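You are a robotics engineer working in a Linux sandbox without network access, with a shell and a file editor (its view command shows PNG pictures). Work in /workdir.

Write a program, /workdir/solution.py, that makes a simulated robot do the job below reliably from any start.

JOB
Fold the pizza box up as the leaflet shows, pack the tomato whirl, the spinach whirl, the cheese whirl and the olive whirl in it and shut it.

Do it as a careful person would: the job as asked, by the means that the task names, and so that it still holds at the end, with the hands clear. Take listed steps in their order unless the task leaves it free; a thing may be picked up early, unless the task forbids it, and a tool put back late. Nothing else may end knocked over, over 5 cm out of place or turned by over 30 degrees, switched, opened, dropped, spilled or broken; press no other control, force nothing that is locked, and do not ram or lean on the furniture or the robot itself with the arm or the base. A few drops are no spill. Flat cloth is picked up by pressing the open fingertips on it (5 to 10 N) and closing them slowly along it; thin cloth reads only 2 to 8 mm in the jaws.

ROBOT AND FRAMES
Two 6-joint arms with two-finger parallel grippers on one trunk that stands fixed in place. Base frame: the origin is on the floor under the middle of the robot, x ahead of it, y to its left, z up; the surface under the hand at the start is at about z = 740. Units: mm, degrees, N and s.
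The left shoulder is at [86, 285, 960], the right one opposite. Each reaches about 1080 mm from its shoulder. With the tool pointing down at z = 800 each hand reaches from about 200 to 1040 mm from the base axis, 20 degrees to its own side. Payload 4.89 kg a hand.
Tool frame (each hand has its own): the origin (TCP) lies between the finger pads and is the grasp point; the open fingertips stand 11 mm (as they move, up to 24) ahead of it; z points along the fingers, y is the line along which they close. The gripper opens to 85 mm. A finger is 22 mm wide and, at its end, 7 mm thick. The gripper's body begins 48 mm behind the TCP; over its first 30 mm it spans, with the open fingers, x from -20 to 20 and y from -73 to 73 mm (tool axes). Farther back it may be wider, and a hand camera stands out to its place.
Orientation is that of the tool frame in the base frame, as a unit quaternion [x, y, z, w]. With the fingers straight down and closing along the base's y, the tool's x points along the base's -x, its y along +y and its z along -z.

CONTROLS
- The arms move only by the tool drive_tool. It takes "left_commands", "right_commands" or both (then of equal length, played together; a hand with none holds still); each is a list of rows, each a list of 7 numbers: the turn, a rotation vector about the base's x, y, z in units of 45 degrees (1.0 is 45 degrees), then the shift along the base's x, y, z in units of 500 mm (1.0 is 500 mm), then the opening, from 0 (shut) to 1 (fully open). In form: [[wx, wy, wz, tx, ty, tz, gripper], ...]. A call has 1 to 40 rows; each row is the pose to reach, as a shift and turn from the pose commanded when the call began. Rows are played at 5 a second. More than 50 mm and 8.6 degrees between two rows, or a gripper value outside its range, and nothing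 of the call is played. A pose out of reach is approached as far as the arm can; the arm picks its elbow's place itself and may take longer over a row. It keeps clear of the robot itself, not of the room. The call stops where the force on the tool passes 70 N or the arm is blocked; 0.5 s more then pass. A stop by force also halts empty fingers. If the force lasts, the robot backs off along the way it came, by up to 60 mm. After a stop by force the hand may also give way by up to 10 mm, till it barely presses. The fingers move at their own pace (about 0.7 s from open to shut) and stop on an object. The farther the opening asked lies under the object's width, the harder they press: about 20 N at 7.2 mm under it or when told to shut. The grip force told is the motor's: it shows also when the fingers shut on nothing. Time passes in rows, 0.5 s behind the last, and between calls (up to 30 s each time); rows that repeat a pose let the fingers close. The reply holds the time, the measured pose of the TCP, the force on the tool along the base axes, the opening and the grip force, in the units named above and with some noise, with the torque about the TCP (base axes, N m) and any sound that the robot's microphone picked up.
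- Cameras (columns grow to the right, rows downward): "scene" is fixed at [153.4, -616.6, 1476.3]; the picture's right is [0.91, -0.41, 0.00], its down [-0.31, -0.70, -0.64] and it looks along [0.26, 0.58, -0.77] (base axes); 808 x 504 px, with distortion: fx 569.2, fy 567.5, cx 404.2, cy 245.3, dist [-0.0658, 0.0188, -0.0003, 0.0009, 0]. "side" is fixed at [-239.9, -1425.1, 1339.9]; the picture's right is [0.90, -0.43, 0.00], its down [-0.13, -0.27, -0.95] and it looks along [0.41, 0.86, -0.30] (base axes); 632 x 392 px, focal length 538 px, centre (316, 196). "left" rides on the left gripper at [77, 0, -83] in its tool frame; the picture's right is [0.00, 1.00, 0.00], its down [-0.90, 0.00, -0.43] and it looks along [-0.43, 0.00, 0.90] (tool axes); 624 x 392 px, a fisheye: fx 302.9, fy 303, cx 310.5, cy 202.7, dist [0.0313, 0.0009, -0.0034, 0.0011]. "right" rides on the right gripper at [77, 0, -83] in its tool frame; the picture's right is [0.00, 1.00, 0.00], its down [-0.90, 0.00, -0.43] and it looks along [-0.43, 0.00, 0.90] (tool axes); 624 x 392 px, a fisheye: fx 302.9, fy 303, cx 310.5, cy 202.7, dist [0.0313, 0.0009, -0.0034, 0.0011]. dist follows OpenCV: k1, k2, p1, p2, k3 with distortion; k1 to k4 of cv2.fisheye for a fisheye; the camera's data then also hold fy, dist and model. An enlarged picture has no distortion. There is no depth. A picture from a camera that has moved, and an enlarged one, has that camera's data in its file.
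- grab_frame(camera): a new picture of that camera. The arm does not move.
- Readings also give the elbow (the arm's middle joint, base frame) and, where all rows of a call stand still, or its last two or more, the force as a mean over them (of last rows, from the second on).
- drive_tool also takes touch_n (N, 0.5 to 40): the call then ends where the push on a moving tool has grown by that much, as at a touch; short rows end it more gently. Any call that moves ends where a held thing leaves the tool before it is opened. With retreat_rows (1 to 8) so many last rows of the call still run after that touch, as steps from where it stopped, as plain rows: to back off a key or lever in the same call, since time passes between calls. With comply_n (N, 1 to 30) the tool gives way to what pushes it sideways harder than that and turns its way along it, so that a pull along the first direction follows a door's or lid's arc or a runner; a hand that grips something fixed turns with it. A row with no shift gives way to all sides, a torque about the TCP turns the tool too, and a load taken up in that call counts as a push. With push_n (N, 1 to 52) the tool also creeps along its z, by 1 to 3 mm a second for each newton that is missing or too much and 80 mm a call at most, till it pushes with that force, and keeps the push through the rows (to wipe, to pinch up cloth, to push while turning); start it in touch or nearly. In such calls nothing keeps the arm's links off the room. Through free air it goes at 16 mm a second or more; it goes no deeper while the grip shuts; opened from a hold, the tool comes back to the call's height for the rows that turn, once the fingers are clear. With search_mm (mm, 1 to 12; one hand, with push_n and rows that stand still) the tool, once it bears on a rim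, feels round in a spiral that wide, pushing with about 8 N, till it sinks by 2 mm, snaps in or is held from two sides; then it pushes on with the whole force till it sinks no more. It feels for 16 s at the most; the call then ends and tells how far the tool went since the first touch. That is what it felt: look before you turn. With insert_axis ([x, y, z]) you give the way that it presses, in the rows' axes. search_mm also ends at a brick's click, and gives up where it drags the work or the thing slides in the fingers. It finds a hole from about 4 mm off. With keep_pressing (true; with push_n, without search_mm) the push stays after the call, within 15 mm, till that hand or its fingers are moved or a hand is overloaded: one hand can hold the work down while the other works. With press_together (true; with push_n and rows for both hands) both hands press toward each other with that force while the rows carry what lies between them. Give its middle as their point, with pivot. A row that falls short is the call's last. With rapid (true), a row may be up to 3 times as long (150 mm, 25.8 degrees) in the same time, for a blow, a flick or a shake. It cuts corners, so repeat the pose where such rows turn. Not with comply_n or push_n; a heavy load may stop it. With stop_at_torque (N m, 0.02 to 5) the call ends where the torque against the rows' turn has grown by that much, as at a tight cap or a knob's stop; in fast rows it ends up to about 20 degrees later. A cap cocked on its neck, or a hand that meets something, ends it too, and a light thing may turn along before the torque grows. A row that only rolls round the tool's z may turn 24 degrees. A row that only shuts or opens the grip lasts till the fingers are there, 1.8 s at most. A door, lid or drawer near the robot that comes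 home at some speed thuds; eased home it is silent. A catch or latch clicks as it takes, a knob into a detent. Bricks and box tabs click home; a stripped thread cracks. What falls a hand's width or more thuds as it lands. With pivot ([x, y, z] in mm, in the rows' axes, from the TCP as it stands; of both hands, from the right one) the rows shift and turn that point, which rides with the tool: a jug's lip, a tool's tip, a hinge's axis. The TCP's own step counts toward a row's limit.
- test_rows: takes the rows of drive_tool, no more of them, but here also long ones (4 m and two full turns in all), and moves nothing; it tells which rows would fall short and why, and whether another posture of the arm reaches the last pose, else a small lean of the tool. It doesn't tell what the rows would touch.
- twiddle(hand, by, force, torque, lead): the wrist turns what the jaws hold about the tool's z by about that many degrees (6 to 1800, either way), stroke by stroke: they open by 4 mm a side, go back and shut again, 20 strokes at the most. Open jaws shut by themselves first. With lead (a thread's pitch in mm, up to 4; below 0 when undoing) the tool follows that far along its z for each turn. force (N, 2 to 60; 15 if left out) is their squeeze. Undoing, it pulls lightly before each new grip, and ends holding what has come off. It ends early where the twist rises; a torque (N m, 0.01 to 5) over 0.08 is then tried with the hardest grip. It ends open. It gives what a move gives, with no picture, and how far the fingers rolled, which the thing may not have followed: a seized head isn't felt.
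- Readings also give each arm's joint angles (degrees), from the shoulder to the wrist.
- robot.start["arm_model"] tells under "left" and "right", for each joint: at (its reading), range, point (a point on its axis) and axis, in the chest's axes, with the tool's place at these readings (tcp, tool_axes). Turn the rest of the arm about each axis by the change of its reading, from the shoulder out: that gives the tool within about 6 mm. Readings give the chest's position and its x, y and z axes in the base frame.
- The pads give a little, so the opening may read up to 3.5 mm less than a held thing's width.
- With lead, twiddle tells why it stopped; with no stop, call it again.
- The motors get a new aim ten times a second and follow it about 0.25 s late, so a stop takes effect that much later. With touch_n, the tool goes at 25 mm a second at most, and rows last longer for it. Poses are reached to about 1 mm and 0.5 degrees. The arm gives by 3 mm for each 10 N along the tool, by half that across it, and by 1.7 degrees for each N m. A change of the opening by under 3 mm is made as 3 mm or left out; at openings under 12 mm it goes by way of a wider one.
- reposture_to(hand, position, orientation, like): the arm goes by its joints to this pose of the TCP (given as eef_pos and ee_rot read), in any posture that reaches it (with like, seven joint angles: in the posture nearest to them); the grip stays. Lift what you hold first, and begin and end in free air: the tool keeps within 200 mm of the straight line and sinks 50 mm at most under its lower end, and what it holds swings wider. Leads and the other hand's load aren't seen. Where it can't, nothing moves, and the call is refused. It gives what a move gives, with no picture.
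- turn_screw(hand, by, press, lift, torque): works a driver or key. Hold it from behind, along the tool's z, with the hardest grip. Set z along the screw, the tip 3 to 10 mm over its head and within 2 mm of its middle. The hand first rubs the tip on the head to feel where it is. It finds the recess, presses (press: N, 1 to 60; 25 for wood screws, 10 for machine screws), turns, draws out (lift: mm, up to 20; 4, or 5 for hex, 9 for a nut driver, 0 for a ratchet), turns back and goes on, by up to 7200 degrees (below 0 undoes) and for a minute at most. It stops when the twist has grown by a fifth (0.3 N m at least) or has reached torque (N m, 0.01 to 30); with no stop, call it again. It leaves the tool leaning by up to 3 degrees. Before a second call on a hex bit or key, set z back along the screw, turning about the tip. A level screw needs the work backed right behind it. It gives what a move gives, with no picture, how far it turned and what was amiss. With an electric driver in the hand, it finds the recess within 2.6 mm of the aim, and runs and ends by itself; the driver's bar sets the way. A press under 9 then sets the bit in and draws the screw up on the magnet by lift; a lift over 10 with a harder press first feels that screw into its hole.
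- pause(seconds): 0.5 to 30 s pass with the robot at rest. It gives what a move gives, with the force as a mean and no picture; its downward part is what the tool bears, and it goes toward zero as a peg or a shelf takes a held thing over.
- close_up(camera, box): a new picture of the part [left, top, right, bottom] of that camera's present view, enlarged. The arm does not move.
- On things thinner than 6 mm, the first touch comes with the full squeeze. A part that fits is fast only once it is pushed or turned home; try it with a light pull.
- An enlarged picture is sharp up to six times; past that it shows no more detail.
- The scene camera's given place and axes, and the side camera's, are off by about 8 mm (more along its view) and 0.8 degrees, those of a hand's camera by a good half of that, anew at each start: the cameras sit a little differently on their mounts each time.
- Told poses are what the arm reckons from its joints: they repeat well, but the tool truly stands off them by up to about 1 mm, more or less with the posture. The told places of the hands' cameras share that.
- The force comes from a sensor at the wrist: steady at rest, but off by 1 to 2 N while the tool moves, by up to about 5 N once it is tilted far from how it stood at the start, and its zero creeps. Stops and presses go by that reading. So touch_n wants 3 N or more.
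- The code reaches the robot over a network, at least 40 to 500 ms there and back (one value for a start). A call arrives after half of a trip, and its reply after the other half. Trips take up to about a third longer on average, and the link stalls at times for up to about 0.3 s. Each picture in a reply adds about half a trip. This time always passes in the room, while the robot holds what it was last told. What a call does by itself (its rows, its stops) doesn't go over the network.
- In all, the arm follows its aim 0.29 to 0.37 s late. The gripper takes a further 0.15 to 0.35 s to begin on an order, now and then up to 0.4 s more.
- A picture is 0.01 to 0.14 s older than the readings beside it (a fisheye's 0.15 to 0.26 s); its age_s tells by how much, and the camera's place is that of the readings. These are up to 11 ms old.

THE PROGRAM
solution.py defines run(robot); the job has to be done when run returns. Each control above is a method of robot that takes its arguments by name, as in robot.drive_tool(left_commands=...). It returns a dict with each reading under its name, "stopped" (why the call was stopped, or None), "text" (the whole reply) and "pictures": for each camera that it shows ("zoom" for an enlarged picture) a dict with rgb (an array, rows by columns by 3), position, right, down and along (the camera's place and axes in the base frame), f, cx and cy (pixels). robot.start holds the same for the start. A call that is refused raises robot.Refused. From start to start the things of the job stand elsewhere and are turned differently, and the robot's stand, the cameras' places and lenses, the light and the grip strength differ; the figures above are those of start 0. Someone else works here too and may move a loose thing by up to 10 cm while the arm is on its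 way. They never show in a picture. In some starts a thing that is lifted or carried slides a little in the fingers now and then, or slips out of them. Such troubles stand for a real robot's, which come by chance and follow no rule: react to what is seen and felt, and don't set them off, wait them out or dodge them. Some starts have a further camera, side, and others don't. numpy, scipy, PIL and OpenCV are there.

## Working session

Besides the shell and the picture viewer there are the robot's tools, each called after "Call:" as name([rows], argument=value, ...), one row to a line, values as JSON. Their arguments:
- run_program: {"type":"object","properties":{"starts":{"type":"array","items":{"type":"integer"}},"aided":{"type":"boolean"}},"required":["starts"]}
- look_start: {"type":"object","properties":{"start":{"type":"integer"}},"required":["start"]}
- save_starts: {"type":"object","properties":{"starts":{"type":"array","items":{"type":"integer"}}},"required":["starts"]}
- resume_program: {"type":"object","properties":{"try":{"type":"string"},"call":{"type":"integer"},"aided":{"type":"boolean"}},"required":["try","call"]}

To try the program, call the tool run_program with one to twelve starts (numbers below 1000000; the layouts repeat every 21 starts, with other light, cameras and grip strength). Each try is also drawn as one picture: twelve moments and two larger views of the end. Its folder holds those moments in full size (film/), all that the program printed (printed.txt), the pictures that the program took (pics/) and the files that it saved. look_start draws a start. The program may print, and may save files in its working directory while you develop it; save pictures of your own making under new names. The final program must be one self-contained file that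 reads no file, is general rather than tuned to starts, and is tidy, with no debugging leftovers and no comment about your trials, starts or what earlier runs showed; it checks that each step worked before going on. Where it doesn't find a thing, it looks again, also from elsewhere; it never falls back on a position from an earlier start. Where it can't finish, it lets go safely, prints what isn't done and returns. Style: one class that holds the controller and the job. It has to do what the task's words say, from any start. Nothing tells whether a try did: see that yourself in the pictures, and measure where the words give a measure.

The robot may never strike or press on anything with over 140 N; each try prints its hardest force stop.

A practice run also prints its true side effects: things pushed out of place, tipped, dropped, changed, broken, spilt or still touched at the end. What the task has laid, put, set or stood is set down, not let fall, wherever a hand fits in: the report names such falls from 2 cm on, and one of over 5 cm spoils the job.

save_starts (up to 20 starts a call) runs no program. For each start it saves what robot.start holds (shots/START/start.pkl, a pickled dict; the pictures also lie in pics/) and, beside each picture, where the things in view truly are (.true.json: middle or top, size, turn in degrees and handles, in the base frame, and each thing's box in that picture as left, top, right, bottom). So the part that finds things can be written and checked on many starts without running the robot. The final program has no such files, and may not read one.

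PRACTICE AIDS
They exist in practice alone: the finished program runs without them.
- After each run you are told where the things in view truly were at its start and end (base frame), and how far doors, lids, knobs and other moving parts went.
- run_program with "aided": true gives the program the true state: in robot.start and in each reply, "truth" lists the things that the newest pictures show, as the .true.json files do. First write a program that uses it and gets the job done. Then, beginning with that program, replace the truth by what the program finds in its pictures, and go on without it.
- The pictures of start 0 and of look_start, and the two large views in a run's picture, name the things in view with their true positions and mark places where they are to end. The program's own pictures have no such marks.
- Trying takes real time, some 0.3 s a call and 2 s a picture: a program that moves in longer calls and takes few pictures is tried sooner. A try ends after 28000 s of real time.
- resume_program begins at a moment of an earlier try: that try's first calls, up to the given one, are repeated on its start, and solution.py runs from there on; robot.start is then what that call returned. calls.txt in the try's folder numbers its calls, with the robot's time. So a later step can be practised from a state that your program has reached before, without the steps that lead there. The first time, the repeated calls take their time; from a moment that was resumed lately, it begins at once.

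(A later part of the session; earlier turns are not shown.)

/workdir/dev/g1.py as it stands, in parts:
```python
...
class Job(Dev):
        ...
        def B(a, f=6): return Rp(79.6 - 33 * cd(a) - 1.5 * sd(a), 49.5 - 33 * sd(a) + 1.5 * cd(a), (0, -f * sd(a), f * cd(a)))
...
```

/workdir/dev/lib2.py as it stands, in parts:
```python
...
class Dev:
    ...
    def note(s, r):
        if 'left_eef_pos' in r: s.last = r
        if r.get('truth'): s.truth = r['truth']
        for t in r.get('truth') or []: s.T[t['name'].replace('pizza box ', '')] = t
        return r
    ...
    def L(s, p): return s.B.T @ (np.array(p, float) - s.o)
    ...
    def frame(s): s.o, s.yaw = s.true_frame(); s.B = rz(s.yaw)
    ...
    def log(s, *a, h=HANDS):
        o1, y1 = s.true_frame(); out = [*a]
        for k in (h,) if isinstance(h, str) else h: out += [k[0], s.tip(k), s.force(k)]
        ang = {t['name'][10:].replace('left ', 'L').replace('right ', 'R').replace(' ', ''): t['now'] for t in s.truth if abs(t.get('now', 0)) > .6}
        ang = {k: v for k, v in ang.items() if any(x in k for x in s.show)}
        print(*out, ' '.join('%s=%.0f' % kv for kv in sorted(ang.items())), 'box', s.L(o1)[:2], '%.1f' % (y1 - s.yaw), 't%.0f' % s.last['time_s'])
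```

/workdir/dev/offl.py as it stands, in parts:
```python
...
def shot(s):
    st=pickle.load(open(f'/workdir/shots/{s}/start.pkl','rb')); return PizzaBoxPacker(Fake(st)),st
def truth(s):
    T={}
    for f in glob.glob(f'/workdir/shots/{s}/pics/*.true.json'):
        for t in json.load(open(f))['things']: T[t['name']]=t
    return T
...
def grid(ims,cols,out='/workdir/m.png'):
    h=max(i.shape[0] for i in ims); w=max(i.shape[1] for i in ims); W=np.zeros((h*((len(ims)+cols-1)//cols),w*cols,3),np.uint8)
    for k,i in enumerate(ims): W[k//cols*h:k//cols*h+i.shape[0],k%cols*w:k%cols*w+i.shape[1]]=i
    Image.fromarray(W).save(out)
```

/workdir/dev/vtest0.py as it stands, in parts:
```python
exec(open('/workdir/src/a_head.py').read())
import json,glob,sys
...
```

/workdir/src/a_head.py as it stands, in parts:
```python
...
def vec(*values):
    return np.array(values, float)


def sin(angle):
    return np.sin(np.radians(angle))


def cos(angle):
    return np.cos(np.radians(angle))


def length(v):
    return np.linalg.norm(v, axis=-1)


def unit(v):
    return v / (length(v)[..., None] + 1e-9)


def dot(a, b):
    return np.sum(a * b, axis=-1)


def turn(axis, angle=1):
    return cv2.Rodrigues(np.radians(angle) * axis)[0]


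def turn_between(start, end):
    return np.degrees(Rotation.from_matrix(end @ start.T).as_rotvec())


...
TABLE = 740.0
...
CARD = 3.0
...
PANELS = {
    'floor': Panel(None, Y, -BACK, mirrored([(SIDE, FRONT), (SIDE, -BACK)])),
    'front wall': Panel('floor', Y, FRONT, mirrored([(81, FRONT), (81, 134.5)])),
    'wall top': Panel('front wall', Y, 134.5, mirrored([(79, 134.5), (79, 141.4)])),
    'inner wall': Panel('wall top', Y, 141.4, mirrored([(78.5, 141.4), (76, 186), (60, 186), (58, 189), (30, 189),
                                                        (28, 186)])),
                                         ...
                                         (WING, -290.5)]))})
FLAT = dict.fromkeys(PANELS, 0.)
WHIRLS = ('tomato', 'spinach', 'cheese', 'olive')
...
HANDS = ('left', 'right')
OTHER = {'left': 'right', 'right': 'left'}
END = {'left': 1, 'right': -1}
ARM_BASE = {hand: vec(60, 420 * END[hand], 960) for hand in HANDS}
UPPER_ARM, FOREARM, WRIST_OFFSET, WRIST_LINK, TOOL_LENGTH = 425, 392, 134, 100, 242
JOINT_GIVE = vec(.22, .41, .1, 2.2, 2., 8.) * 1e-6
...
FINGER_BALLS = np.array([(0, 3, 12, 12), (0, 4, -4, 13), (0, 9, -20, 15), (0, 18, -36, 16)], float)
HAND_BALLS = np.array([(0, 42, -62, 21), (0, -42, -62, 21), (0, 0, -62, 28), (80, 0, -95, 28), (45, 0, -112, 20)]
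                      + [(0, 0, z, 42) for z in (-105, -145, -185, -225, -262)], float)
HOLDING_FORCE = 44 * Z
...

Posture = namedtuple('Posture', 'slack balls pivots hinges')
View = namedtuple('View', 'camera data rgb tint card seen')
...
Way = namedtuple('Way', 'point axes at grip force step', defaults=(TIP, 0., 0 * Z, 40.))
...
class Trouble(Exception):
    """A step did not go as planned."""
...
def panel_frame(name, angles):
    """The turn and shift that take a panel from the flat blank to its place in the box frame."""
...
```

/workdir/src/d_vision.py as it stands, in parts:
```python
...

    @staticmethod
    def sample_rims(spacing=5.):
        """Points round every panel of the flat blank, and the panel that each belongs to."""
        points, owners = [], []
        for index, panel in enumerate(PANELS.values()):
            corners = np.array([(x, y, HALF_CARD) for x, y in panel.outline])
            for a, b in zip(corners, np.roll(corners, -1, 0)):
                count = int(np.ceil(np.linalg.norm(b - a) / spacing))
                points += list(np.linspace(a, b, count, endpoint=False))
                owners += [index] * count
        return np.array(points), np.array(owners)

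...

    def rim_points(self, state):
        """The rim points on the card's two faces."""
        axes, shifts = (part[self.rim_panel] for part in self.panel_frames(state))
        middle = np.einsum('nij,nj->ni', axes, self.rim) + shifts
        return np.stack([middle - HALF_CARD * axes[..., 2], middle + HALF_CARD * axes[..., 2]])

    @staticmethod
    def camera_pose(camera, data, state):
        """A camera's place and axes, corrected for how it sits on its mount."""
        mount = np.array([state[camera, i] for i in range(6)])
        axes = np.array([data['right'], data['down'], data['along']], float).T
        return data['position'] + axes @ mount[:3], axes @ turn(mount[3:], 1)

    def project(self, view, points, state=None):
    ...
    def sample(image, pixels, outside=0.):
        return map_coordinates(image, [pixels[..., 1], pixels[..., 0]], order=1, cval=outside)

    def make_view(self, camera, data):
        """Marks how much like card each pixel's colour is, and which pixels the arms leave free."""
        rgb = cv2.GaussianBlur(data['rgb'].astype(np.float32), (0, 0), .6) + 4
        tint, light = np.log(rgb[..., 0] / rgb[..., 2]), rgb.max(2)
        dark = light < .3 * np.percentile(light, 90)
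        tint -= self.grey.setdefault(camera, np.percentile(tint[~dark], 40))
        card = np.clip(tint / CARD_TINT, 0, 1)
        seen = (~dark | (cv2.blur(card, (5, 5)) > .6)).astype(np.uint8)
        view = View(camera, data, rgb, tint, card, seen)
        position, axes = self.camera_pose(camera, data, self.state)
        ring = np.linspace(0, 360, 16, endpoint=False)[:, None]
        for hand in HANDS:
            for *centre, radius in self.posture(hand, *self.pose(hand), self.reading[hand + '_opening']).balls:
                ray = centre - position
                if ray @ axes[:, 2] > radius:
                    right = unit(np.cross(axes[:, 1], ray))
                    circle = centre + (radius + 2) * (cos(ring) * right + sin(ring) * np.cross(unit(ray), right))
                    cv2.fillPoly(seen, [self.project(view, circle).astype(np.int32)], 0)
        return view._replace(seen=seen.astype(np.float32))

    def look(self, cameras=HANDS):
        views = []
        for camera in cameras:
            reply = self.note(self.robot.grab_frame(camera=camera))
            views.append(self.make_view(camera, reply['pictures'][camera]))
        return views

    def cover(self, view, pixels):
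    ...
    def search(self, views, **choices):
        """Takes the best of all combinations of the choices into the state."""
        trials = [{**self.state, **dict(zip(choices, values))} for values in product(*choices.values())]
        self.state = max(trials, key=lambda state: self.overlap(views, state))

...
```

```bash
cd /workdir; cat > src/b_class.py <<'EOF'
class PizzaBoxPacker:
    def __init__(self, robot):
        self.robot = robot
        self.reading = robot.start
        self.aimed = {hand: self.pose(hand) for hand in HANDS}
        self.stands = {hand: Way(*self.pose(hand), 0 * Z, min(85., self.reading[hand + '_opening'])) for hand in HANDS}
        self.holder = self.hold = None
        self.state = dict.fromkeys(['x', 'y', 'yaw', 'blur', *PANELS, *product((*HANDS, 'scene'), range(6))], 0.)
        self.grey = {}
        self.rim, self.rim_panel = self.sample_rims()
        self.whirls = {}
        self.packed = {}
        self.table_edge = None

    # ---------------------------------------------------------------- the arms

    def call(self, control, **arguments):
        reply = getattr(self.robot, control)(**arguments)
        if 'left_eef_pos' in reply:
            self.reading = reply
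        return reply

    def pose(self, hand):
        return vec(*self.reading[hand + '_eef_pos']), Rotation.from_quat(self.reading[hand + '_ee_rot']).as_matrix()

    def force(self, hand):
        return vec(*self.reading[hand + '_wrist_force'])

    @staticmethod
    def posture(hand, tcp, axes):
        """The elbow-up posture for tool poses: how far it is from the arm's limits, and its joints' places and axes."""
        base, side, along = ARM_BASE[hand], END[hand], axes[..., 2]
        wrist = tcp - TOOL_LENGTH * along
        dx, dy = wrist[..., 0] - base[0], wrist[..., 1] - base[1]
        heading = np.arctan2(dy, dx) + side * np.arcsin(np.minimum(1, WRIST_OFFSET / np.hypot(dx, dy)))
        ahead = np.stack([np.cos(heading), np.sin(heading), 0 * heading], -1)
        across = np.cross(Z, ahead)
        link = unit(np.cross(along, across))
        knuckle = wrist - WRIST_LINK * link
        out, up = dot(knuckle - base, ahead), knuckle[..., 2] - base[2]
        span = np.hypot(out, up)
        roll = np.degrees(np.arccos(np.clip(-dot(axes[..., 0], link), -1, 1)))
        slack = np.minimum(np.minimum(UPPER_ARM + FOREARM - 10 - span, out - 120), 3 * (165 - roll))
        bend = np.clip((UPPER_ARM ** 2 + span ** 2 - FOREARM ** 2) / (2 * UPPER_ARM * span), -1, 1)
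        lift = (np.arctan2(up, out) + np.arccos(bend))[..., None]
        elbow = base + UPPER_ARM * (np.cos(lift) * ahead + np.sin(lift) * Z)
        return Posture(slack, (base, base, elbow, knuckle, knuckle, wrist), (Z, across, across, across, link, along))

    def balls(self, hand, tcp, axes, opening):
        """Balls that cover the arm and, last, its gripper: their centres for each pose, and their radii."""
        _, (base, _, elbow, knuckle, _, wrist), (_, across, _, _, link, _) = self.posture(hand, tcp, axes)
        inward = -END[hand] * across
        limbs = ((base + 138 * inward, elbow + 138 * inward, 57, 6), (elbow + 7 * inward, knuckle - 127 * inward, 42, 9),
                 (knuckle - 147 * inward, knuckle, 42, 4), (knuckle - 10 * link, wrist, 42, 3))
        arm = [(a + (b - a) * t, radius) for a, b, radius, count in limbs for t in np.linspace(0, 1, count)]
        finger = FINGER_BALLS + vec(0, opening * .56, -opening ** 2 / 560, 0)
        gripper = [(tcp + axes @ ball[:3], ball[3]) for ball in (*HAND_BALLS, *finger, *finger * vec(1, -1, 1, 1))]
        centres, radii = zip(*arm, *gripper)
        return np.stack(centres, -2), np.array(radii)

    def aim(self, hand, way):
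        """The pose to command so that the arm, giving under the way point's force, stands at the way point."""
        tcp, along, force = way.point - way.axes @ way.at, way.axes[:, 2], way.force
        moment = np.cross(way.axes @ way.at, force)
        _, pivots, hinges = self.posture(hand, tcp, way.axes)
        levers = np.array([(*np.cross(hinge, tcp - pivot), *hinge) for pivot, hinge in zip(pivots, hinges)])
        give = (JOINT_GIVE * (levers @ (*force, *moment))) @ levers
        give += (*(.185 * force + .115 * along * (along @ force)), *(1.84e-5 * moment))
        return tcp - give[:3], turn(-np.degrees(give[3:])) @ way.axes

    def rows(self, move):
        """Cuts a move into rows: for each hand that moves, the position, axes and opening to command."""
        ways = {hand: getattr(move, hand) for hand in HANDS if getattr(move, hand)}
        last, rows = self.aimed, {hand: [] for hand in ways}
        for index in range(max(map(len, ways.values()))):
            way = {hand: ways[hand][min(index, len(ways[hand]) - 1)] for hand in ways}
            goal = {hand: self.aim(hand, way[hand]) for hand in ways}
            shift = {hand: goal[hand][0] - last[hand][0] for hand in ways}
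            swivel = {hand: turn_between(last[hand][1], goal[hand][1]) for hand in ways}
            count = int(np.ceil(max(max(length(shift[hand]) / way[hand].step, length(swivel[hand]) / 8, 1) for hand in ways)))
            for hand in ways:
                rows[hand] += [(last[hand][0] + t * shift[hand], turn(t * swivel[hand]) @ last[hand][1], way[hand].grip)
                               for t in np.arange(1, count + 1) / count]
            last = goal
        return rows

    def go(self, move):
        """Plays a move given in the base frame. A hand that holds the blank bears against the other's push."""
        if self.holder and getattr(move, self.holder):
            self.holder = self.hold = None
        if self.holder:
            pushes = [way.force * (X + Y) for way in getattr(move, OTHER[self.holder])]
            move = move._replace(**{self.holder: [self.stands[self.holder]._replace(force=HOLDING_FORCE - .9 * push)
                                                  for push in pushes]})
        rows = self.rows(move)
        for first in range(0, len(next(iter(rows.values()))), 40):
            part = {hand: rows[hand][first:first + 40] for hand in rows}
            reply = self.call('drive_tool', **{hand + '_commands': [
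                [*(turn_between(self.aimed[hand][1], axes) / 45).tolist(), *((tcp - self.aimed[hand][0]) / 500).tolist(),
                 float(grip / 85)] for tcp, axes, grip in part[hand]] for hand in part})
            short = [hand for hand in part if reply['stopped'] or f'{hand} hand out of reach' in reply['text']]
            for hand in part:
                self.aimed[hand] = self.pose(hand) if hand in short else part[hand][-1][:2]
                self.stands[hand] = Way(*self.pose(hand), 0 * Z, part[hand][-1][2])
            if short:
                self.holder = self.hold = None
                raise Trouble(reply['stopped'] or f'the {short[0]} arm fell short')
        for hand in rows:
            self.stands[hand] = getattr(move, hand)[-1]
            if length(self.force(hand) - self.stands[hand].force) > 30:
                raise Trouble(f'the {hand} hand met something')
        if move.pause:
            self.call('pause', seconds=move.pause)

    def box_frame(self, state=None):
        state = state or self.state
        return turn(Z, state['yaw']), vec(state['x'], state['y'], TABLE)

    def in_base(self, move):
        axes, origin = self.box_frame()
        return move._replace(**{hand: [way._replace(point=origin + axes @ way.point, axes=axes @ way.axes, force=axes @ way.force)
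                                       for way in getattr(move, hand)] for hand in HANDS})
EOF
cat > src/c_plan.py <<'EOF'

    # ---------------------------------------------------------------- reach and room

    @staticmethod
    def tracks(plan):
        """Both hands' TCP positions and axes, side by side through a plan, and their widest openings."""
        ways = {hand: [plan.hold] if hand == plan.holder else [] for hand in HANDS}
        for move in plan.moves:
            count = max(len(ways[hand]) for hand in HANDS) + max(len(move.left), len(move.right))
            for hand in HANDS:
                added = list(getattr(move, hand))
                ways[hand] += added[:1] * (count - max(len(move.left), len(move.right)) - len(ways[hand])) + added
                ways[hand] += ways[hand][-1:] * (count - len(ways[hand]))
        return {hand: (np.array([way.point - way.axes @ way.at for way in ways[hand]]),
                       np.array([way.axes for way in ways[hand]]), max(way.grip for way in ways[hand])) for hand in HANDS}

    def gap_between_arms(self, tracks):
        (left, left_radii), (right, right_radii) = (self.balls(hand, *tracks[hand]) for hand in HANDS)
        squares = dot(left, left)[..., :, None] + dot(right, right)[..., None, :] - 2 * left @ np.swapaxes(right, -1, -2)
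        return (np.sqrt(np.abs(squares)) - left_radii[:, None] - right_radii).min((-1, -2, -3))

    def room(self, tracks, places, reach_only=False):
        """The least room, to the arms' limits and between the arms, with the box at each of the places (x, y, yaw)."""
        frames = Rotation.from_euler('z', places[:, 2:], degrees=True).as_matrix()[:, None]
        origins = np.column_stack([places[:, :2], np.full(len(places), TABLE)])[:, None]
        tracks = {hand: (origins + (frames @ tcp[..., None])[..., 0], frames @ axes, opening)
                  for hand, (tcp, axes, opening) in tracks.items()}
        reach = np.minimum(*(self.posture(hand, *tracks[hand][:2]).slack.min(-1) for hand in HANDS))
        return reach if reach_only else np.minimum(reach, self.gap_between_arms(tracks))

    @staticmethod
    def variants(step, angles):
        """All plans for a step, each with a cost for how far it is from the preferred one."""
        for picks in product(*map(enumerate, step.choices.values())):
            ranks, values = zip(*picks)
            yield step.planner(angles, **dict(zip(step.choices, values))), sum(ranks)
EOF
python3 - <<'EOF'
import re
p='/workdir/src/a_head.py'; s=open(p).read()
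s=s.replace("'slack balls pivots hinges'","'slack pivots hinges'"); open(p,'w').write(s)
p='/workdir/src/d_vision.py'; s=open(p).read()
a=s.index("    @staticmethod\n    def panel_frames"); b=s.index("    @staticmethod\n    def camera_pose")
s=s[:a]+'''    def rim_points(self, state):
        """The rim points on the card's two faces, in the base frame."""
        axes, shifts = (np.array(part)[self.rim_panel] for part in zip(*(panel_frame(name, state) for name in PANELS)))
        outer = np.einsum('nij,nj->ni', axes, self.rim) + shifts
        box_axes, origin = self.box_frame(state)
        return origin + np.stack([outer, outer + CARD * axes[..., 2]]) @ box_axes.T

'''+s[b:]
s=s.replace("(x, y, HALF_CARD)","(x, y, 0.)")
s=s.replace("""            for *centre, radius in self.posture(hand, *self.pose(hand), self.reading[hand + '_opening']).balls:""","""            for centre, radius in zip(*self.balls(hand, *self.pose(hand), self.reading[hand + '_opening'])):""")
s=s.replace("""        views = []
        for camera in cameras:
            reply = self.note(self.robot.grab_frame(camera=camera))
            views.append(self.make_view(camera, reply['pictures'][camera]))
        return views
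""","""        return [self.make_view(camera, self.call('grab_frame', camera=camera)['pictures'][camera]) for camera in cameras]
""")
s=s.replace("axes @ turn(mount[3:], 1)","axes @ turn(mount[3:])")
open(p,'w').write(s)
EOF
cat > dev/t6.py <<'EOF'
exec(open('/workdir/dev/offl.py').read())
ims=[]
for s in range(21):
    j,st=shot(s); T=truth(s)
    b=T['pizza box']; L=T.get('box leaflet'); B=T.get('cooling board')
    print(s,b['centre'],round(b['yaw']%360-180),'leaf',L and (L['centre'],L['yaw'],L['size']),'board',B and (B['centre'],B['yaw']))
    ims.append(cv2.resize(st['pictures']['right']['rgb'],None,fx=.5,fy=.5,interpolation=cv2.INTER_AREA))
grid(ims,5)
EOF
python3 dev/t6.py
```

```text
0 [422.0, -52.0, 741.0] -10 leaf ([753.0, 12.0, 873.0], -91.0, [420.0, 193.0, 265.0]) board ([525.0, 234.0, 745.0], -112.0)
1 [536.0, -57.0, 741.0] 6 leaf ([815.0, -86.0, 873.0], -79.0, [420.0, 193.0, 265.0]) board None
2 [733.0, 12.0, 741.0] 12 leaf None board ([801.0, 373.0, 745.0], 30.0)
3 [777.0, -61.0, 741.0] -2 leaf None board ([773.0, 349.0, 745.0], 106.0)
4 [592.0, -2.0, 741.0] 16 leaf None board None
5 [621.0, -59.0, 741.0] -4 leaf None board ([638.0, 340.0, 745.0], 125.0)
6 [736.0, -52.0, 741.0] 10 leaf None board None
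7 [703.0, -394.0, 741.0] -25 leaf None board None
8 [749.0, 106.0, 741.0] -4 leaf None board None
9 [653.0, -74.0, 741.0] 33 leaf None board ([724.0, 334.0, 745.0], -145.0)
10 [784.0, -76.0, 741.0] -2 leaf None board ([662.0, 248.0, 745.0], 76.0)
11 [622.0, -404.0, 741.0] -49 leaf None board None
12 [721.0, -32.0, 741.0] 25 leaf None board None
13 [784.0, 66.0, 741.0] 2 leaf None board ([733.0, 411.0, 745.0], -64.0)
14 [681.0, -12.0, 741.0] -29 leaf None board None
15 [842.0, -36.0, 741.0] -2 leaf None board ([828.0, 281.0, 745.0], 32.0)
16 [759.0, 5.0, 741.0] 5 leaf None board ([847.0, 363.0, 745.0], -172.0)
17 [837.0, -73.0, 741.0] -42 leaf None board ([709.0, 200.0, 745.0], -2.0)
18 [809.0, 62.0, 741.0] -14 leaf None board None
19 [761.0, 21.0, 741.0] -19 leaf None board None
20 [801.0, 52.0, 741.0] -13 leaf None board ([675.0, 340.0, 745.0], 32.0)
```

View /workdir/m.png

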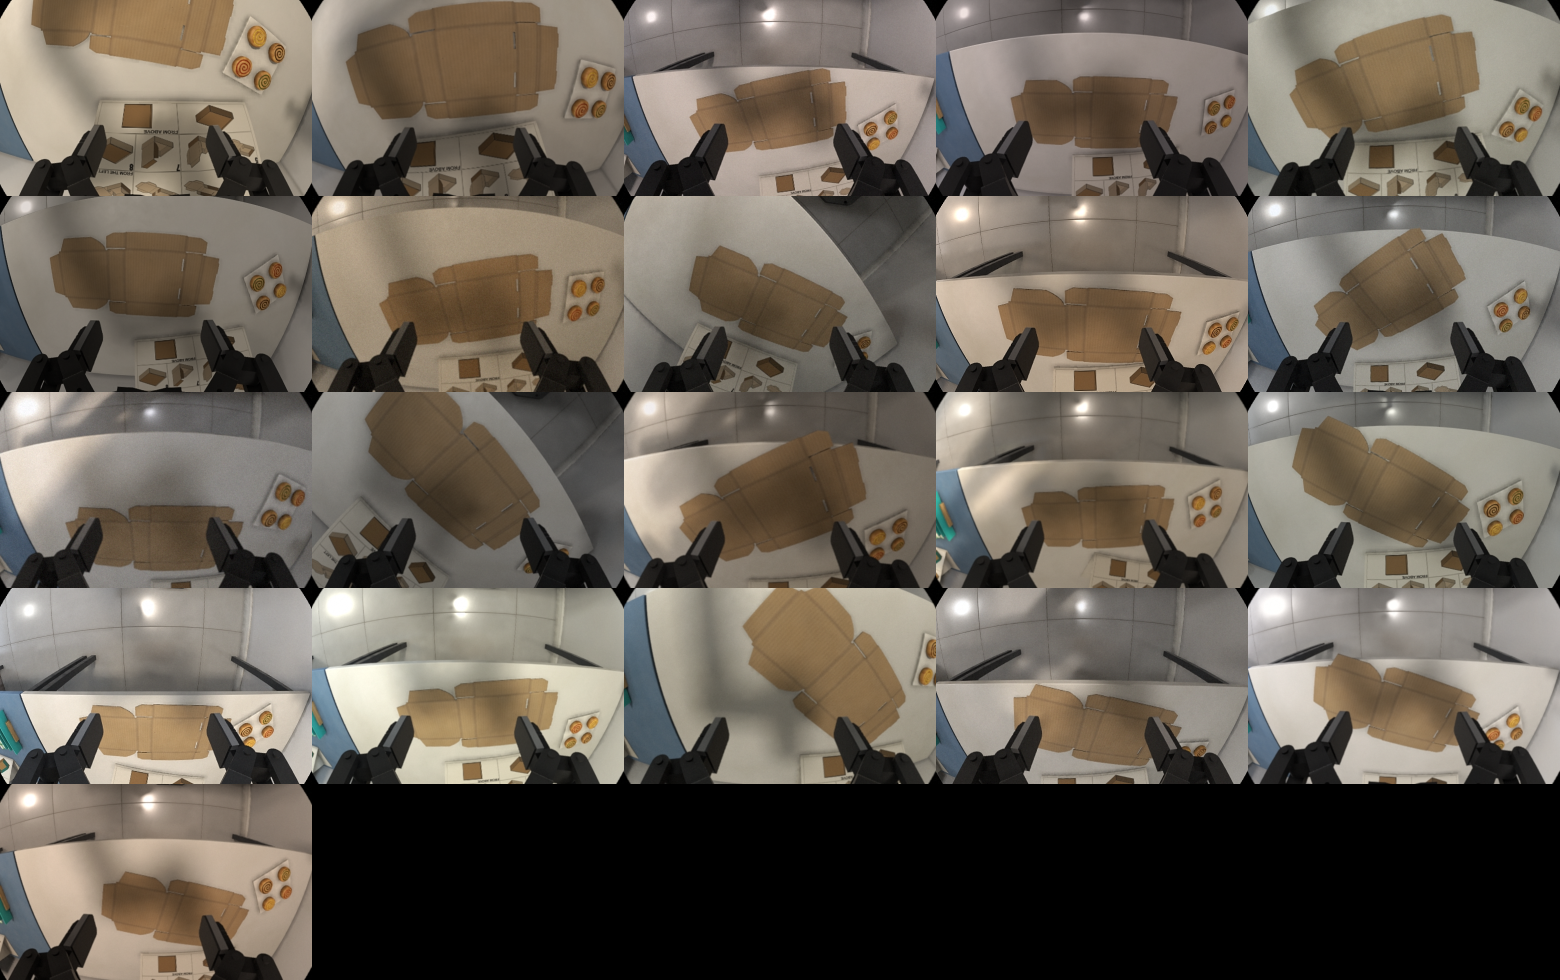

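```bash
cd /workdir; cat > src/d_wfind.py <<'EOF'

    def find_box(self, views, spans, step):
        """Looks for the box within the spans (x, y, yaw) round its last place, from coarse to fine."""
        spans, step = vec(*spans), vec(step, step, step / 3)
        while step[0] > 4:
            counts = np.ceil(spans / step)
            self.search(views, **{name: self.state[name] + np.arange(-count, count + 1) * size
                                  for name, count, size in zip(PLACE, counts, step)})
            spans, step = step, step / 2

    def find_table_edge(self, views):
        """The table's edge toward the robot, as its heading and distance from the base: a long, sharp drop in light."""
        origin = self.box_frame()[1]
        depths, sideways = np.arange(-480, -30, 3.), np.arange(-400, 401, 16.)
        best, edge = 0, None
        for heading in np.arange(-70, 71, 1.):
            inward, along, _ = turn(Z, heading).T
            votes = 0
            for view in views:
                pixels = self.project(view, origin + depths[:, None, None] * inward + sideways[:, None] * along)
                light = self.sample(view.rgb[..., 2], pixels, 1.)
                bare = self.sample(view.seen * (view.card < .5), pixels) > .9
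                drop = 1 - light[:-3] / light[3:]
                drop -= np.maximum(np.abs(np.roll(drop, -4, 0)), 0)
                votes = np.maximum(votes, np.clip(drop * 5, 0, 1) * bare[3:] * bare[:-3])
            votes = np.convolve(votes.sum(1), np.ones(3) / 3, 'same')
            if votes.max() > best:
                best, edge = votes.max(), (heading, origin @ inward + depths[votes.argmax()] + 4.5)
        return edge if best > 10 else None, best
EOF
sed -i "s/^FLAT = dict.fromkeys(PANELS, 0.)/FLAT = dict.fromkeys(PANELS, 0.)\nPLACE = ('x', 'y', 'yaw')/" src/a_head.py
cat > dev/t7.py <<'EOF'
exec(open('/workdir/dev/offl.py').read())
ims=[];out={}
for s in range(21):
    j,st=shot(s); T=truth(s); b=T['pizza box']
    t=time.time()
    views=[j.make_view(c,st['pictures'][c]) for c in ('scene','left','right')]
    j.state.update(x=650.,y=-100.,yaw=0.)
    j.find_box(views,(300,420,60),60); t1=time.time()-t
    c=[j.state[k] for k in PLACE]
    sup,_=j.fit(views,{'x':15,'y':15,'yaw':5,**{(c,i):(5 if i<3 else .7) for c in ('left','right','scene') for i in range(6)}})
    t=time.time(); e=j.find_table_edge(views)
    print(s,np.array(c)-[*b['centre'][:2],b['yaw']%360-180],np.array([j.state[k] for k in PLACE])-[*b['centre'][:2],b['yaw']%360-180],round(sup['all'],2),'%.1f'%t1,e,'%.1f'%(time.time()-t))
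EOF
python3 dev/t7.py
```

```text
0 [-4.5  4.5  0. ] [ 0.2  2.1 -0.2] 0.98 11.1 ((np.float64(0.0), np.float64(279.70114341165174)), np.float64(25.610450744628906)) 0.9
1 [ 1.5 -5.5 -1. ] [ 2.7 -2.4  0.2] 0.99 11.2 ((np.float64(-1.0), np.float64(283.20448648292563)), np.float64(39.700927734375)) 1.5
2 [-8.  15.5  0.5] [-2.   4.8  0.2] 0.98 11.1 ((np.float64(0.0), np.float64(576.5009943297204)), np.float64(43.428708394368485)) 1.6
3 [-14.5  -9.    2. ] [-6.2 -9.6  0.3] 0.98 11.0 ((np.float64(0.0), np.float64(523.2699849465417)), np.float64(50.2627321879069)) 1.9
4 [-2.  -0.5 -1. ] [-0.4 -1.7 -0.2] 0.98 11.9 ((np.float64(0.0), np.float64(380.0867962834983)), np.float64(41.104183197021484)) 2.0
5 [-1.  -3.5  1.5] [ 5.9 -2.9  0.2] 0.98 13.4 ((np.float64(0.0), np.float64(385.4338495475937)), np.float64(44.241031646728516)) 1.8
6 [-3.5  4.5  0. ] [1.6 5.1 0.1] 0.98 13.3 ((np.float64(0.0), np.float64(481.05392448322584)), np.float64(44.507625579833984)) 1.9
7 [-0.5  1.5  0. ] [ 1.2 -3.2 -0.7] 0.99 13.3 ((np.float64(-46.0), np.float64(527.3820280244091)), np.float64(42.8568369547526)) 2.3
8 [ -1.5 -11.   -1. ] [ 2.7 -2.8  0. ] 0.99 14.2 ((np.float64(0.0), np.float64(582.1795665522475)), np.float64(49.46183522542317)) 2.0
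9 [-3.  -3.5 -0.5] [ 1.1 -2.6  0.3] 0.99 13.3 ((np.float64(0.0), np.float64(481.59473482369845)), np.float64(40.59904607137044)) 2.0
10 [-6.5 -1.5 -0.5] [ -2.9 -11.3   0.1] 0.98 13.9 ((np.float64(0.0), np.float64(476.623899276408)), np.float64(46.32347869873047)) 2.2
11 [-2.  4. -1.] [ 0.2 -3.6  0.1] 0.98 11.9 ((np.float64(-45.0), np.float64(531.7135912090238)), np.float64(43.08782196044922)) 1.7
12 [-3.5 -0.5  0. ] [-1.3 -2.   0.2] 0.98 12.6 ((np.float64(0.0), np.float64(580.1752834581529)), np.float64(38.225791931152344)) 2.0
13 [1.  6.5 0.5] [ 3.  -1.9 -0.4] 0.98 13.1 ((np.float64(0.0), np.float64(581.4543278729947)), np.float64(46.217750549316406)) 1.8
14 [-1.  2. -1.] [ 1.1 -1.3 -0.4] 0.99 13.2 ((np.float64(0.0), np.float64(482.5871414973632)), np.float64(37.36867586771647)) 2.0
15 [ 3.  -4.  -0.5] [ 3.4 -3.4  0. ] 0.98 14.0 ((np.float64(0.0), np.float64(681.9080727711927)), np.float64(50.23815536499023)) 2.2
16 [-11.5  -7.5   0. ] [ 1.4 -1.8 -0.4] 0.99 13.0 ((np.float64(0.0), np.float64(578.9235413662686)), np.float64(48.03245035807291)) 2.3
17 [ 0.5  3.  -0.5] [-0.7 -1.2 -0.3] 0.98 12.4 ((np.float64(-1.0), np.float64(529.9264781226922)), np.float64(45.336274464925125)) 1.7
18 [-1.5  3.   1.5] [1.8 0.2 0.3] 0.98 13.5 ((np.float64(0.0), np.float64(629.2701812014756)), np.float64(42.759178161621094)) 2.3
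19 [ 1.5 -8.5  1.5] [ 1.3 -4.3 -0.1] 0.98 13.2 ((np.float64(0.0), np.float64(580.7550570405585)), np.float64(38.706792195638016)) 2.4
20 [ 6.5 -2.   0.5] [ 5.4 -2.6 -0.3] 0.98 13.8 ((np.float64(0.0), np.float64(534.871804025794)), np.float64(49.4229736328125)) 1.7
```

```bash
cd /workdir; ls runs/037_start5/pics | tr '\n' ' '; cat > dev/t8.py <<'EOF'
exec(open('/workdir/dev/offl.py').read())
def load(f):
    c=json.load(open(f[:-4]+'.json')); c['rgb']=np.array(Image.open(f).convert('RGB'))
    for k in ('position','right','down','along'): c[k]=np.array(c[k])
    return c
fs=sorted(glob.glob('/workdir/runs/037_start5/pics/*left.png'))
ims=[]
for f in fs[1:5]+fs[-8:-6]:
    c=load(f); rgb=c['rgb'].astype(np.float32)+4; t=np.log(rgb[...,0]/rgb[...,2]); t-=np.percentile(t,20)
    ims+= [np.clip(c['rgb']*1.5,0,255).astype(np.uint8), cv2.applyColorMap(np.clip(t*200,0,255).astype(np.uint8),cv2.COLORMAP_JET)[...,::-1]]
grid(ims[:2]+ims[4:6]+ims[6:10],2)
EOF
python3 dev/t8.py
```

```text
127_right.json 127_right.png 128_scene.json 128_scene.png 129_right.json 129_right.png 144_scene.json 144_scene.png 146_left.json 146_left.png 150_left.json 150_left.png 154_left.json 154_left.png 156_left.json 156_left.png 160_left.json 160_left.png 164_left.json 164_left.png 166_left.json 166_left.png 170_left.json 170_left.png 174_left.json 174_left.png 176_left.json 176_left.png 180_left.json 180_left.png 183_left.json 183_left.png 184_left.json 184_left.png 185_right.json 185_right.png 199_left.json 199_left.png 200_right.json 200_right.png 
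```

View /workdir/m.png

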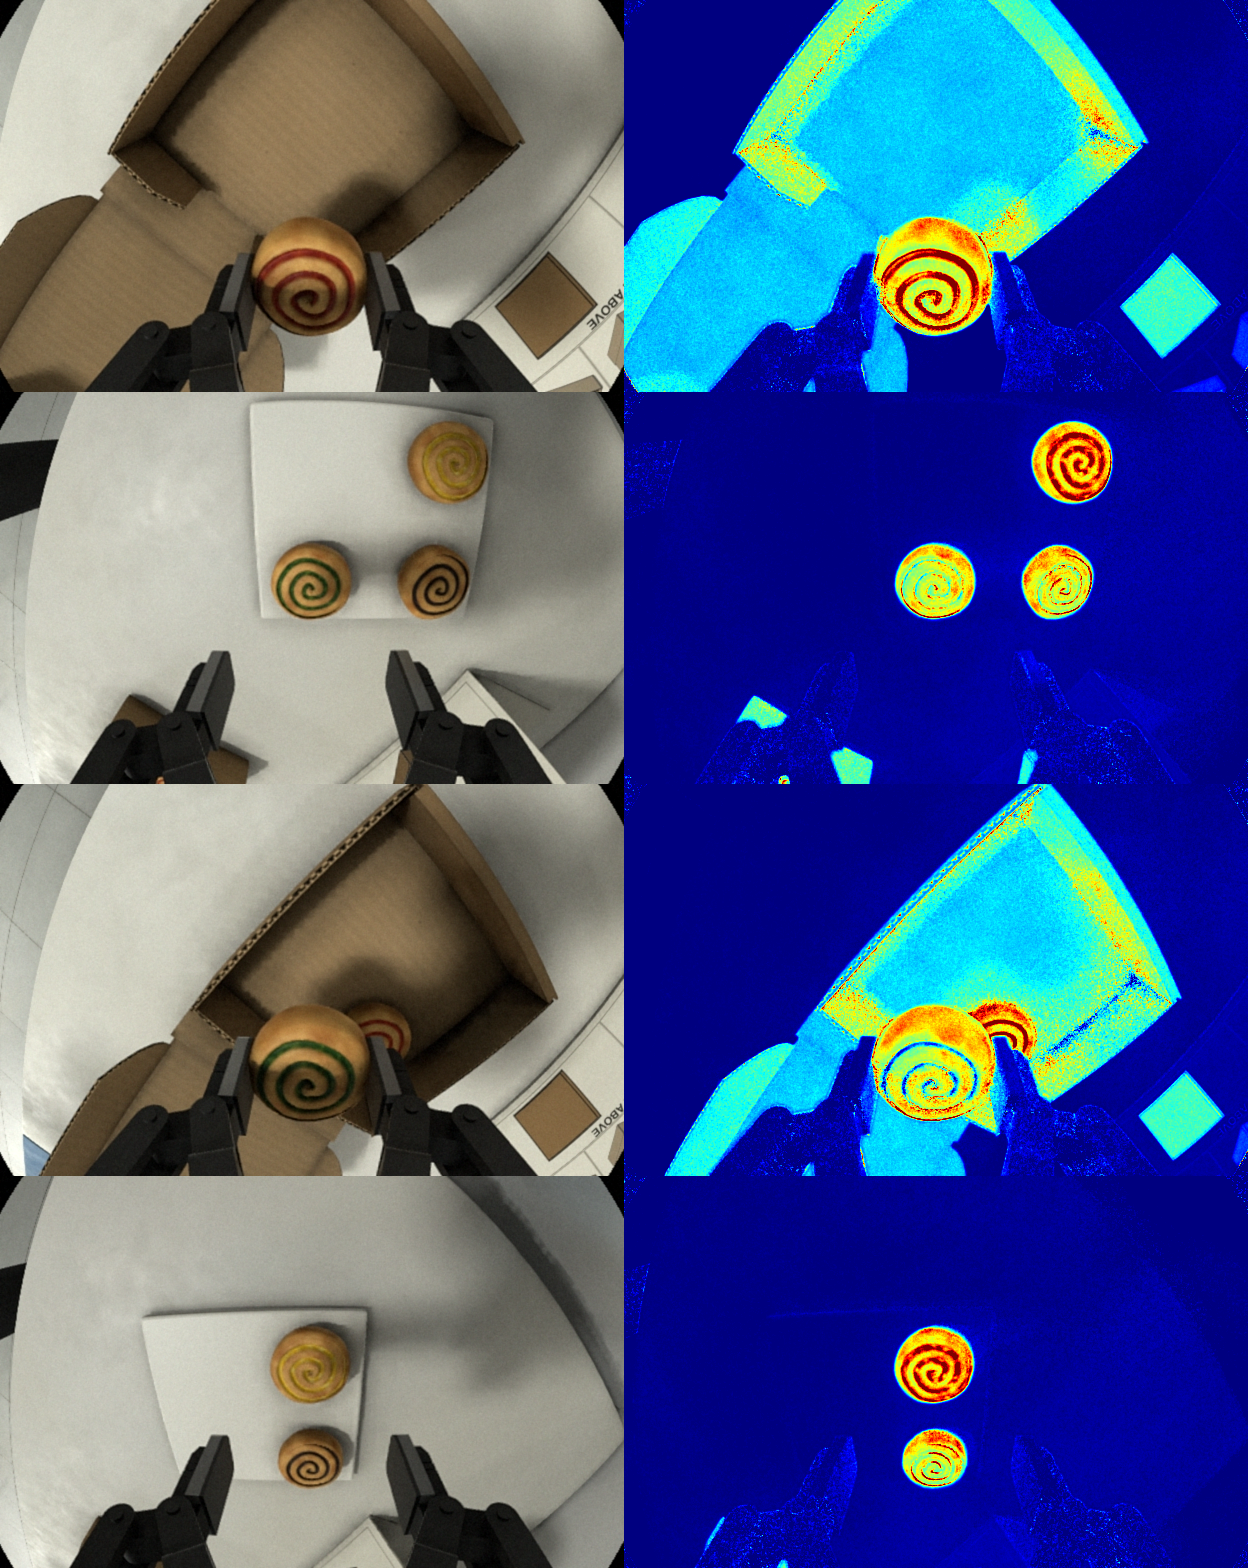

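```bash
cd /workdir; cat >> src/d_wfind.py <<'EOF'

    def spot_whirls(self, view, height=WHIRL_TOP - 10):
        """The whirls in a picture: for each its place on the table and how its spiral differs in red, green and blue."""
        pitch, steps = 1.5, np.arange(-240, 241)
        below = view.data['position'] * (X + Y) + (TABLE + height) * Z
        points = below + pitch * (steps[:, None, None] * X + steps[:, None] * Y)
        pixels = self.project(view, points)
        rgb = np.stack([self.sample(view.rgb[..., i], pixels, 4.) for i in range(3)], -1)
        tint, seen = self.sample(view.tint, pixels), self.sample(view.seen, pixels)
        radius = pitch * np.hypot(*np.mgrid[-26:27, -26:27])

        def mean(image, inner, outer):
            ring = (inner <= radius) & (radius <= outer)
            return cv2.filter2D(image.astype(np.float32), -1, ring / ring.sum())

        dough = np.log(rgb[..., 0]) + 2 * np.clip(tint, 0, .7)
        dough = cv2.morphologyEx(dough, cv2.MORPH_CLOSE, np.ones((3, 3)))
        contrast = mean(dough, 21, 25) - mean(dough, 29, 33)
        contrast *= (mean(tint > .52, 0, 24) > .75) & (mean(seen, 0, 24) > .8)
        colours = np.log(rgb)
        detail = colours - cv2.GaussianBlur(colours, (0, 0), 3)
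        found = []
        while contrast.max() > .15:
            i, j = np.unravel_index(contrast.argmax(), contrast.shape)
            distance = length(points - points[i, j])
            spiral = detail[distance < 17].std(0)
            found.append((points[i, j], spiral, contrast.max(), colours[distance<17].mean(0)-colours[(distance>21)&(distance<25)].mean(0)))
            contrast[distance < 48] = 0
        return found
EOF
cat >> dev/offl.py <<'EOF'
def load(f):
    c=json.load(open(f[:-4]+'.json')); c['rgb']=np.array(Image.open(f).convert('RGB'))
    for k in ('position','right','down','along'): c[k]=np.array(c[k])
    return c
def at_pic(j,cam,c):
    "sets the reading of that hand from its camera's place"
    ax=np.array([c['right'],c['down'],c['along']]).T; M=np.array([[0,1,0],[-.903,0,-.43],[-.43,0,.903]]).T
    R=ax@M.T; p=c['position']-R@[77,0,-83]
    j.reading=dict(j.reading); j.reading[cam+'_eef_pos']=p; j.reading[cam+'_ee_rot']=Rotation.from_matrix(R).as_quat()
EOF
cat > dev/t9.py <<'EOF'
exec(open('/workdir/dev/offl.py').read())
np.set_printoptions(precision=2,suppress=True,linewidth=200)
rows=[]
for s in list(range(21))+[26,47,68,89]:
    j,st=shot(s); T=truth(s)
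    W={n:np.array(T[n+' whirl']['centre']) for n in WHIRLS if n+' whirl' in T}
    for c in HANDS:
        v=j.make_view(c,st['pictures'][c]); F=j.spot_whirls(v); o=[]
        for p,sp,con,m in F:
            n=min(W,key=lambda n:length(W[n][:2]-p[:2])) if W else None
            if n and length(W[n][:2]-p[:2])<25:
                o.append('%s %.0f %.2f'%(n[0],length(W[n][:2]-p[:2]),con))
                if length(p-v.data['position'])<400: rows.append((n,length(p-v.data['position']),sp/length(sp),length(sp),m))
            else: o.append('? %s %.2f %.2f'%(p[:2].round(),con,length(sp)))
        print(s,c,o)
for r in sorted(rows,key=lambda r:r[:2]): print(r[0],'%.0f'%r[1],r[2],'%.2f'%r[3],r[4])
j,st=shot(5)
for f in sorted(glob.glob('/workdir/runs/037_start5/pics/*left.png')):
    c=load(f); at_pic(j,'left',c); j.reading['left_opening']=60; v=j.make_view('left',c); print(f[-12:],[(p[:2].round(),sp/length(sp),'%.2f %.2f'%(length(sp),con)) for p,sp,con,m in j.spot_whirls(v)])
EOF
python3 dev/t9.py | sed 's/array//g'
```

```text
0 left ['c 2 1.26', 'o 4 1.20', 's 4 1.12', 't 2 1.09', '? [713.  94.] 0.27 0.02']
0 right ['c 4 1.15', 't 4 1.11', 's 4 0.93', 'o 7 0.83', '? [ 842. -189.] 0.43 0.01', '? [695. 118.] 0.31 0.07', '? [ 678. -101.] 0.29 0.01']
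1 left ['c 2 1.24', 't 3 1.06', 'o 2 1.06', 's 3 0.99']
1 right ['c 10 1.01', 't 9 0.95', '? [767.  16.] 0.52 0.02', '? [ 767. -202.] 0.48 0.02', '? [ 810. -223.] 0.36 0.02', '? [755. -31.] 0.21 0.06']
2 left ['s 8 0.84', 'o 12 0.68', '? [790. 438.] 0.40 0.27']
2 right ['o 7 0.69', 'c 21 0.59']
3 left ['t 7 0.80', 's 11 0.67']
3 right []
4 left ['s 4 0.85', 't 3 0.75']
4 right ['o 3 0.75', 's 3 0.67', '? [844. 146.] 0.42 0.03', '? [808. -60.] 0.25 0.03']
5 left ['t 5 1.19', 'c 5 1.17', 's 6 1.02', 'o 4 0.86']
5 right ['s 16 0.82']
6 left ['c 7 1.10', 'o 8 0.99', 't 11 0.94', 's 14 0.69']
6 right ['c 11 0.76', 't 12 0.62']
7 left ['o 6 0.72']
7 right []
8 left ['s 8 0.84', 'o 9 0.83', 'c 9 0.82', 't 9 0.67']
8 right []
9 left ['c 2 1.22', 't 2 1.08', 's 2 0.91', 'o 2 0.88']
9 right ['t 10 0.82']
10 left ['c 1 1.42', 't 2 1.40', 's 2 1.18', 'o 2 1.07']
10 right ['s 7 0.85', 'o 9 0.72']
11 left ['c 12 0.82']
11 right ['? [ 722. -688.] 0.42 0.02', '? [ 750. -745.] 0.25 0.02']
12 left ['o 7 0.72']
12 right ['c 16 0.79']
13 left ['o 6 0.82', 's 12 0.67', '? [764. 394.] 0.27 0.23']
13 right []
14 left ['s 6 0.92', 't 3 0.67', 'c 16 0.56']
14 right ['c 8 0.91', 'o 5 0.77', 's 10 0.68']
15 left ['s 2 0.82', 'o 3 0.80', 't 5 0.61']
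15 right ['o 11 0.61']
16 left ['c 12 0.79', 't 13 0.68']
16 right []
17 left ['s 5 1.01', 'o 7 0.99', 't 5 0.96']
17 right []
18 left []
18 right []
19 left ['c 9 0.75']
19 right []
20 left ['t 3 0.97', 's 5 0.87', 'o 4 0.75']
20 right []
26 left ['c 3 1.23', 't 3 1.16', 's 4 1.04', 'o 6 0.98']
26 right []
47 left ['t 3 1.00', 'c 5 0.96', 's 5 0.79', 'o 10 0.66']
47 right []
68 left ['c 7 1.16', 't 4 1.13', 'o 7 0.87', 's 10 0.70']
68 right ['? [873. 192.] 0.39 0.01', '? [862. -11.] 0.25 0.02']
89 left ['c 5 1.39', 't 3 1.35', 's 3 1.19', 'o 3 1.11', '? [882. 122.] 0.19 0.05']
89 right ['s 9 0.70']
cheese 314 [0.32 0.44 0.84] 0.17 [ 0.02  0.05 -0.08]
cheese 340 [0.3  0.38 0.87] 0.25 [0.06 0.07 0.06]
cheese 355 [0.33 0.43 0.84] 0.21 [ 0.04  0.06 -0.06]
cheese 363 [0.36 0.5  0.79] 0.16 [ 0.05  0.07 -0.  ]
cheese 372 [0.39 0.52 0.76] 0.15 [ 0.05  0.07 -0.06]
olive 312 [0.52 0.56 0.64] 0.73 [-0.05 -0.03 -0.03]
olive 343 [0.51 0.56 0.65] 0.51 [-0.03 -0.01  0.03]
olive 377 [0.49 0.56 0.67] 0.68 [-0.08 -0.06 -0.01]
spinach 342 [0.56 0.42 0.71] 0.49 [-0.08  0.01 -0.03]
spinach 343 [0.56 0.45 0.7 ] 0.45 [-0.11 -0.03 -0.07]
spinach 363 [0.55 0.43 0.71] 0.61 [-0.14 -0.04 -0.09]
spinach 379 [0.53 0.44 0.72] 0.38 [-0.08 -0.   -0.04]
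spinach 398 [0.51 0.43 0.75] 0.40 [-0.03  0.01 -0.  ]
tomato 314 [0.3  0.61 0.73] 0.46 [-0.01 -0.07 -0.07]
tomato 336 [0.3  0.6  0.74] 0.39 [ 0.01 -0.02 -0.02]
tomato 340 [0.28 0.6  0.75] 0.57 [-0.01 -0.07 -0.08]
tomato 369 [0.28 0.58 0.77] 0.49 [-0.01 -0.12 -0.12]
tomato 377 [0.3  0.59 0.75] 0.32 [ 0.03 -0.01 -0.01]
tomato 387 [0.27 0.56 0.79] 0.27 [ 0.04  0.   -0.02]
tomato 398 [0.29 0.59 0.75] 0.41 [ 0.   -0.06 -0.05]
146_left.png [(([580., 345.]), ([0.29, 0.64, 0.71], dtype=float32), '0.60 1.28'), (([652., 397.]), ([0.29, 0.33, 0.9 ], dtype=float32), '0.26 1.24'), (([629., 274.]), ([0.6 , 0.43, 0.68], dtype=float32), '0.54 1.01')]
150_left.png [(([ 666., -136.]), ([0.32, 0.71, 0.63], dtype=float32), '0.47 0.61'), (([868., -37.]), ([0.44, 0.51, 0.74], dtype=float32), '0.03 0.25'), (([ 714., -139.]), ([0.34, 0.7 , 0.63], dtype=float32), '0.53 0.21')]
154_left.png [(([645., -89.]), ([0.29, 0.65, 0.7 ], dtype=float32), '0.60 0.90'), (([870., -52.]), ([0.45, 0.55, 0.71], dtype=float32), '0.18 0.38')]
156_left.png [(([654., 396.]), ([0.24, 0.25, 0.94], dtype=float32), '0.26 1.29'), (([630., 274.]), ([0.65, 0.42, 0.63], dtype=float32), '0.62 1.23'), (([702., 326.]), ([0.56, 0.59, 0.58], dtype=float32), '0.82 1.07')]
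160_left.png [(([ 603., -133.]), ([0.7 , 0.44, 0.56], dtype=float32), '0.55 0.54'), (([652., -58.]), ([0.45, 0.62, 0.65], dtype=float32), '0.35 0.50'), (([715., -13.]), ([0.46, 0.51, 0.73], dtype=float32), '0.11 0.29'), (([865., -37.]), ([0.4 , 0.51, 0.76], dtype=float32), '0.02 0.26'), (([ 678., -151.]), ([0.58, 0.48, 0.65], dtype=float32), '0.38 0.26'), (([657.,  18.]), ([0.52, 0.55, 0.65], dtype=float32), '0.17 0.21'), (([ 633., -178.]), ([0.6 , 0.47, 0.65], dtype=float32), '0.72 0.18'), (([612., -85.]), ([0.45, 0.57, 0.68], dtype=float32), '0.31 0.15')]
164_left.png [(([580., -85.]), ([0.66, 0.42, 0.63], dtype=float32), '0.65 0.85'), (([654., -54.]), ([0.52, 0.6 , 0.61], dtype=float32), '0.26 0.36'), (([867., -43.]), ([0.29, 0.51, 0.81], dtype=float32), '0.04 0.26'), (([714., -57.]), ([0.44, 0.54, 0.72], dtype=float32), '0.14 0.24'), (([636., -99.]), ([0.28, 0.63, 0.72], dtype=float32), '0.48 0.23'), (([655.,  18.]), ([0.51, 0.56, 0.65], dtype=float32), '0.16 0.20')]
166_left.png [(([655., 397.]), ([0.28, 0.34, 0.9 ], dtype=float32), '0.28 1.31'), (([703., 326.]), ([0.54, 0.57, 0.62], dtype=float32), '0.68 0.92')]
170_left.png [(([583., -83.]), ([0.63, 0.42, 0.65], dtype=float32), '0.63 1.07'), (([694., -48.]), ([0.27, 0.33, 0.9 ], dtype=float32), '0.18 0.55'), (([ 697., -125.]), ([0.38, 0.43, 0.82], dtype=float32), '0.42 0.29'), (([647., -78.]), ([0.46, 0.6 , 0.65], dtype=float32), '0.53 0.25'), (([737., -90.]), ([0.43, 0.49, 0.76], dtype=float32), '0.48 0.19'), (([700.,   4.]), ([0.54, 0.58, 0.61], dtype=float32), '0.46 0.15'), (([ 563., -143.]), ([0.41, 0.53, 0.74], dtype=float32), '0.11 0.15')]
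174_left.png [(([583., -83.]), ([0.64, 0.43, 0.64], dtype=float32), '0.63 1.09'), (([652., -24.]), ([0.3 , 0.35, 0.89], dtype=float32), '0.30 1.08'), (([660., -72.]), ([0.44, 0.6 , 0.66], dtype=float32), '0.63 0.28')]
176_left.png [(([702., 326.]), ([0.58, 0.59, 0.56], dtype=float32), '0.84 1.15'), (([588.,  51.]), ([0.43, 0.53, 0.73], dtype=float32), '0.05 0.48')]
180_left.png [(([602., -62.]), ([0.65, 0.6 , 0.46], dtype=float32), '0.41 0.57'), (([655.,   8.]), ([0.55, 0.57, 0.6 ], dtype=float32), '0.45 0.53'), (([ 646., -134.]), ([0.5 , 0.56, 0.66], dtype=float32), '0.42 0.40'), (([658., -87.]), ([0.58, 0.6 , 0.55], dtype=float32), '0.83 0.23')]
183_left.png [(([646., -88.]), ([0.29, 0.61, 0.74], dtype=float32), '0.49 1.04'), (([588., -19.]), ([0.58, 0.59, 0.56], dtype=float32), '0.86 0.88'), (([643., -22.]), ([0.51, 0.52, 0.69], dtype=float32), '0.29 0.51'), (([600., -75.]), ([0.61, 0.49, 0.63], dtype=float32), '0.55 0.21')]
184_left.png [(([646., -87.]), ([0.29, 0.62, 0.73], dtype=float32), '0.48 1.04'), (([588., -19.]), ([0.58, 0.59, 0.56], dtype=float32), '0.84 0.89'), (([643., -22.]), ([0.51, 0.52, 0.68], dtype=float32), '0.29 0.50'), (([600., -75.]), ([0.61, 0.49, 0.63], dtype=float32), '0.55 0.20')]
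199_left.png [(([650., -86.]), ([0.3 , 0.62, 0.72], dtype=float32), '0.56 1.08'), (([586., -82.]), ([0.6 , 0.43, 0.67], dtype=float32), '0.66 0.98'), (([592., -14.]), ([0.59, 0.6 , 0.54], dtype=float32), '0.98 0.89'), (([545.,   2.]), ([0.56, 0.57, 0.6 ], dtype=float32), '0.32 0.49'), (([644., -20.]), ([0.38, 0.41, 0.83], dtype=float32), '0.32 0.25'), (([ 563., -143.]), ([0.37, 0.46, 0.8 ], dtype=float32), '0.07 0.20')]
```

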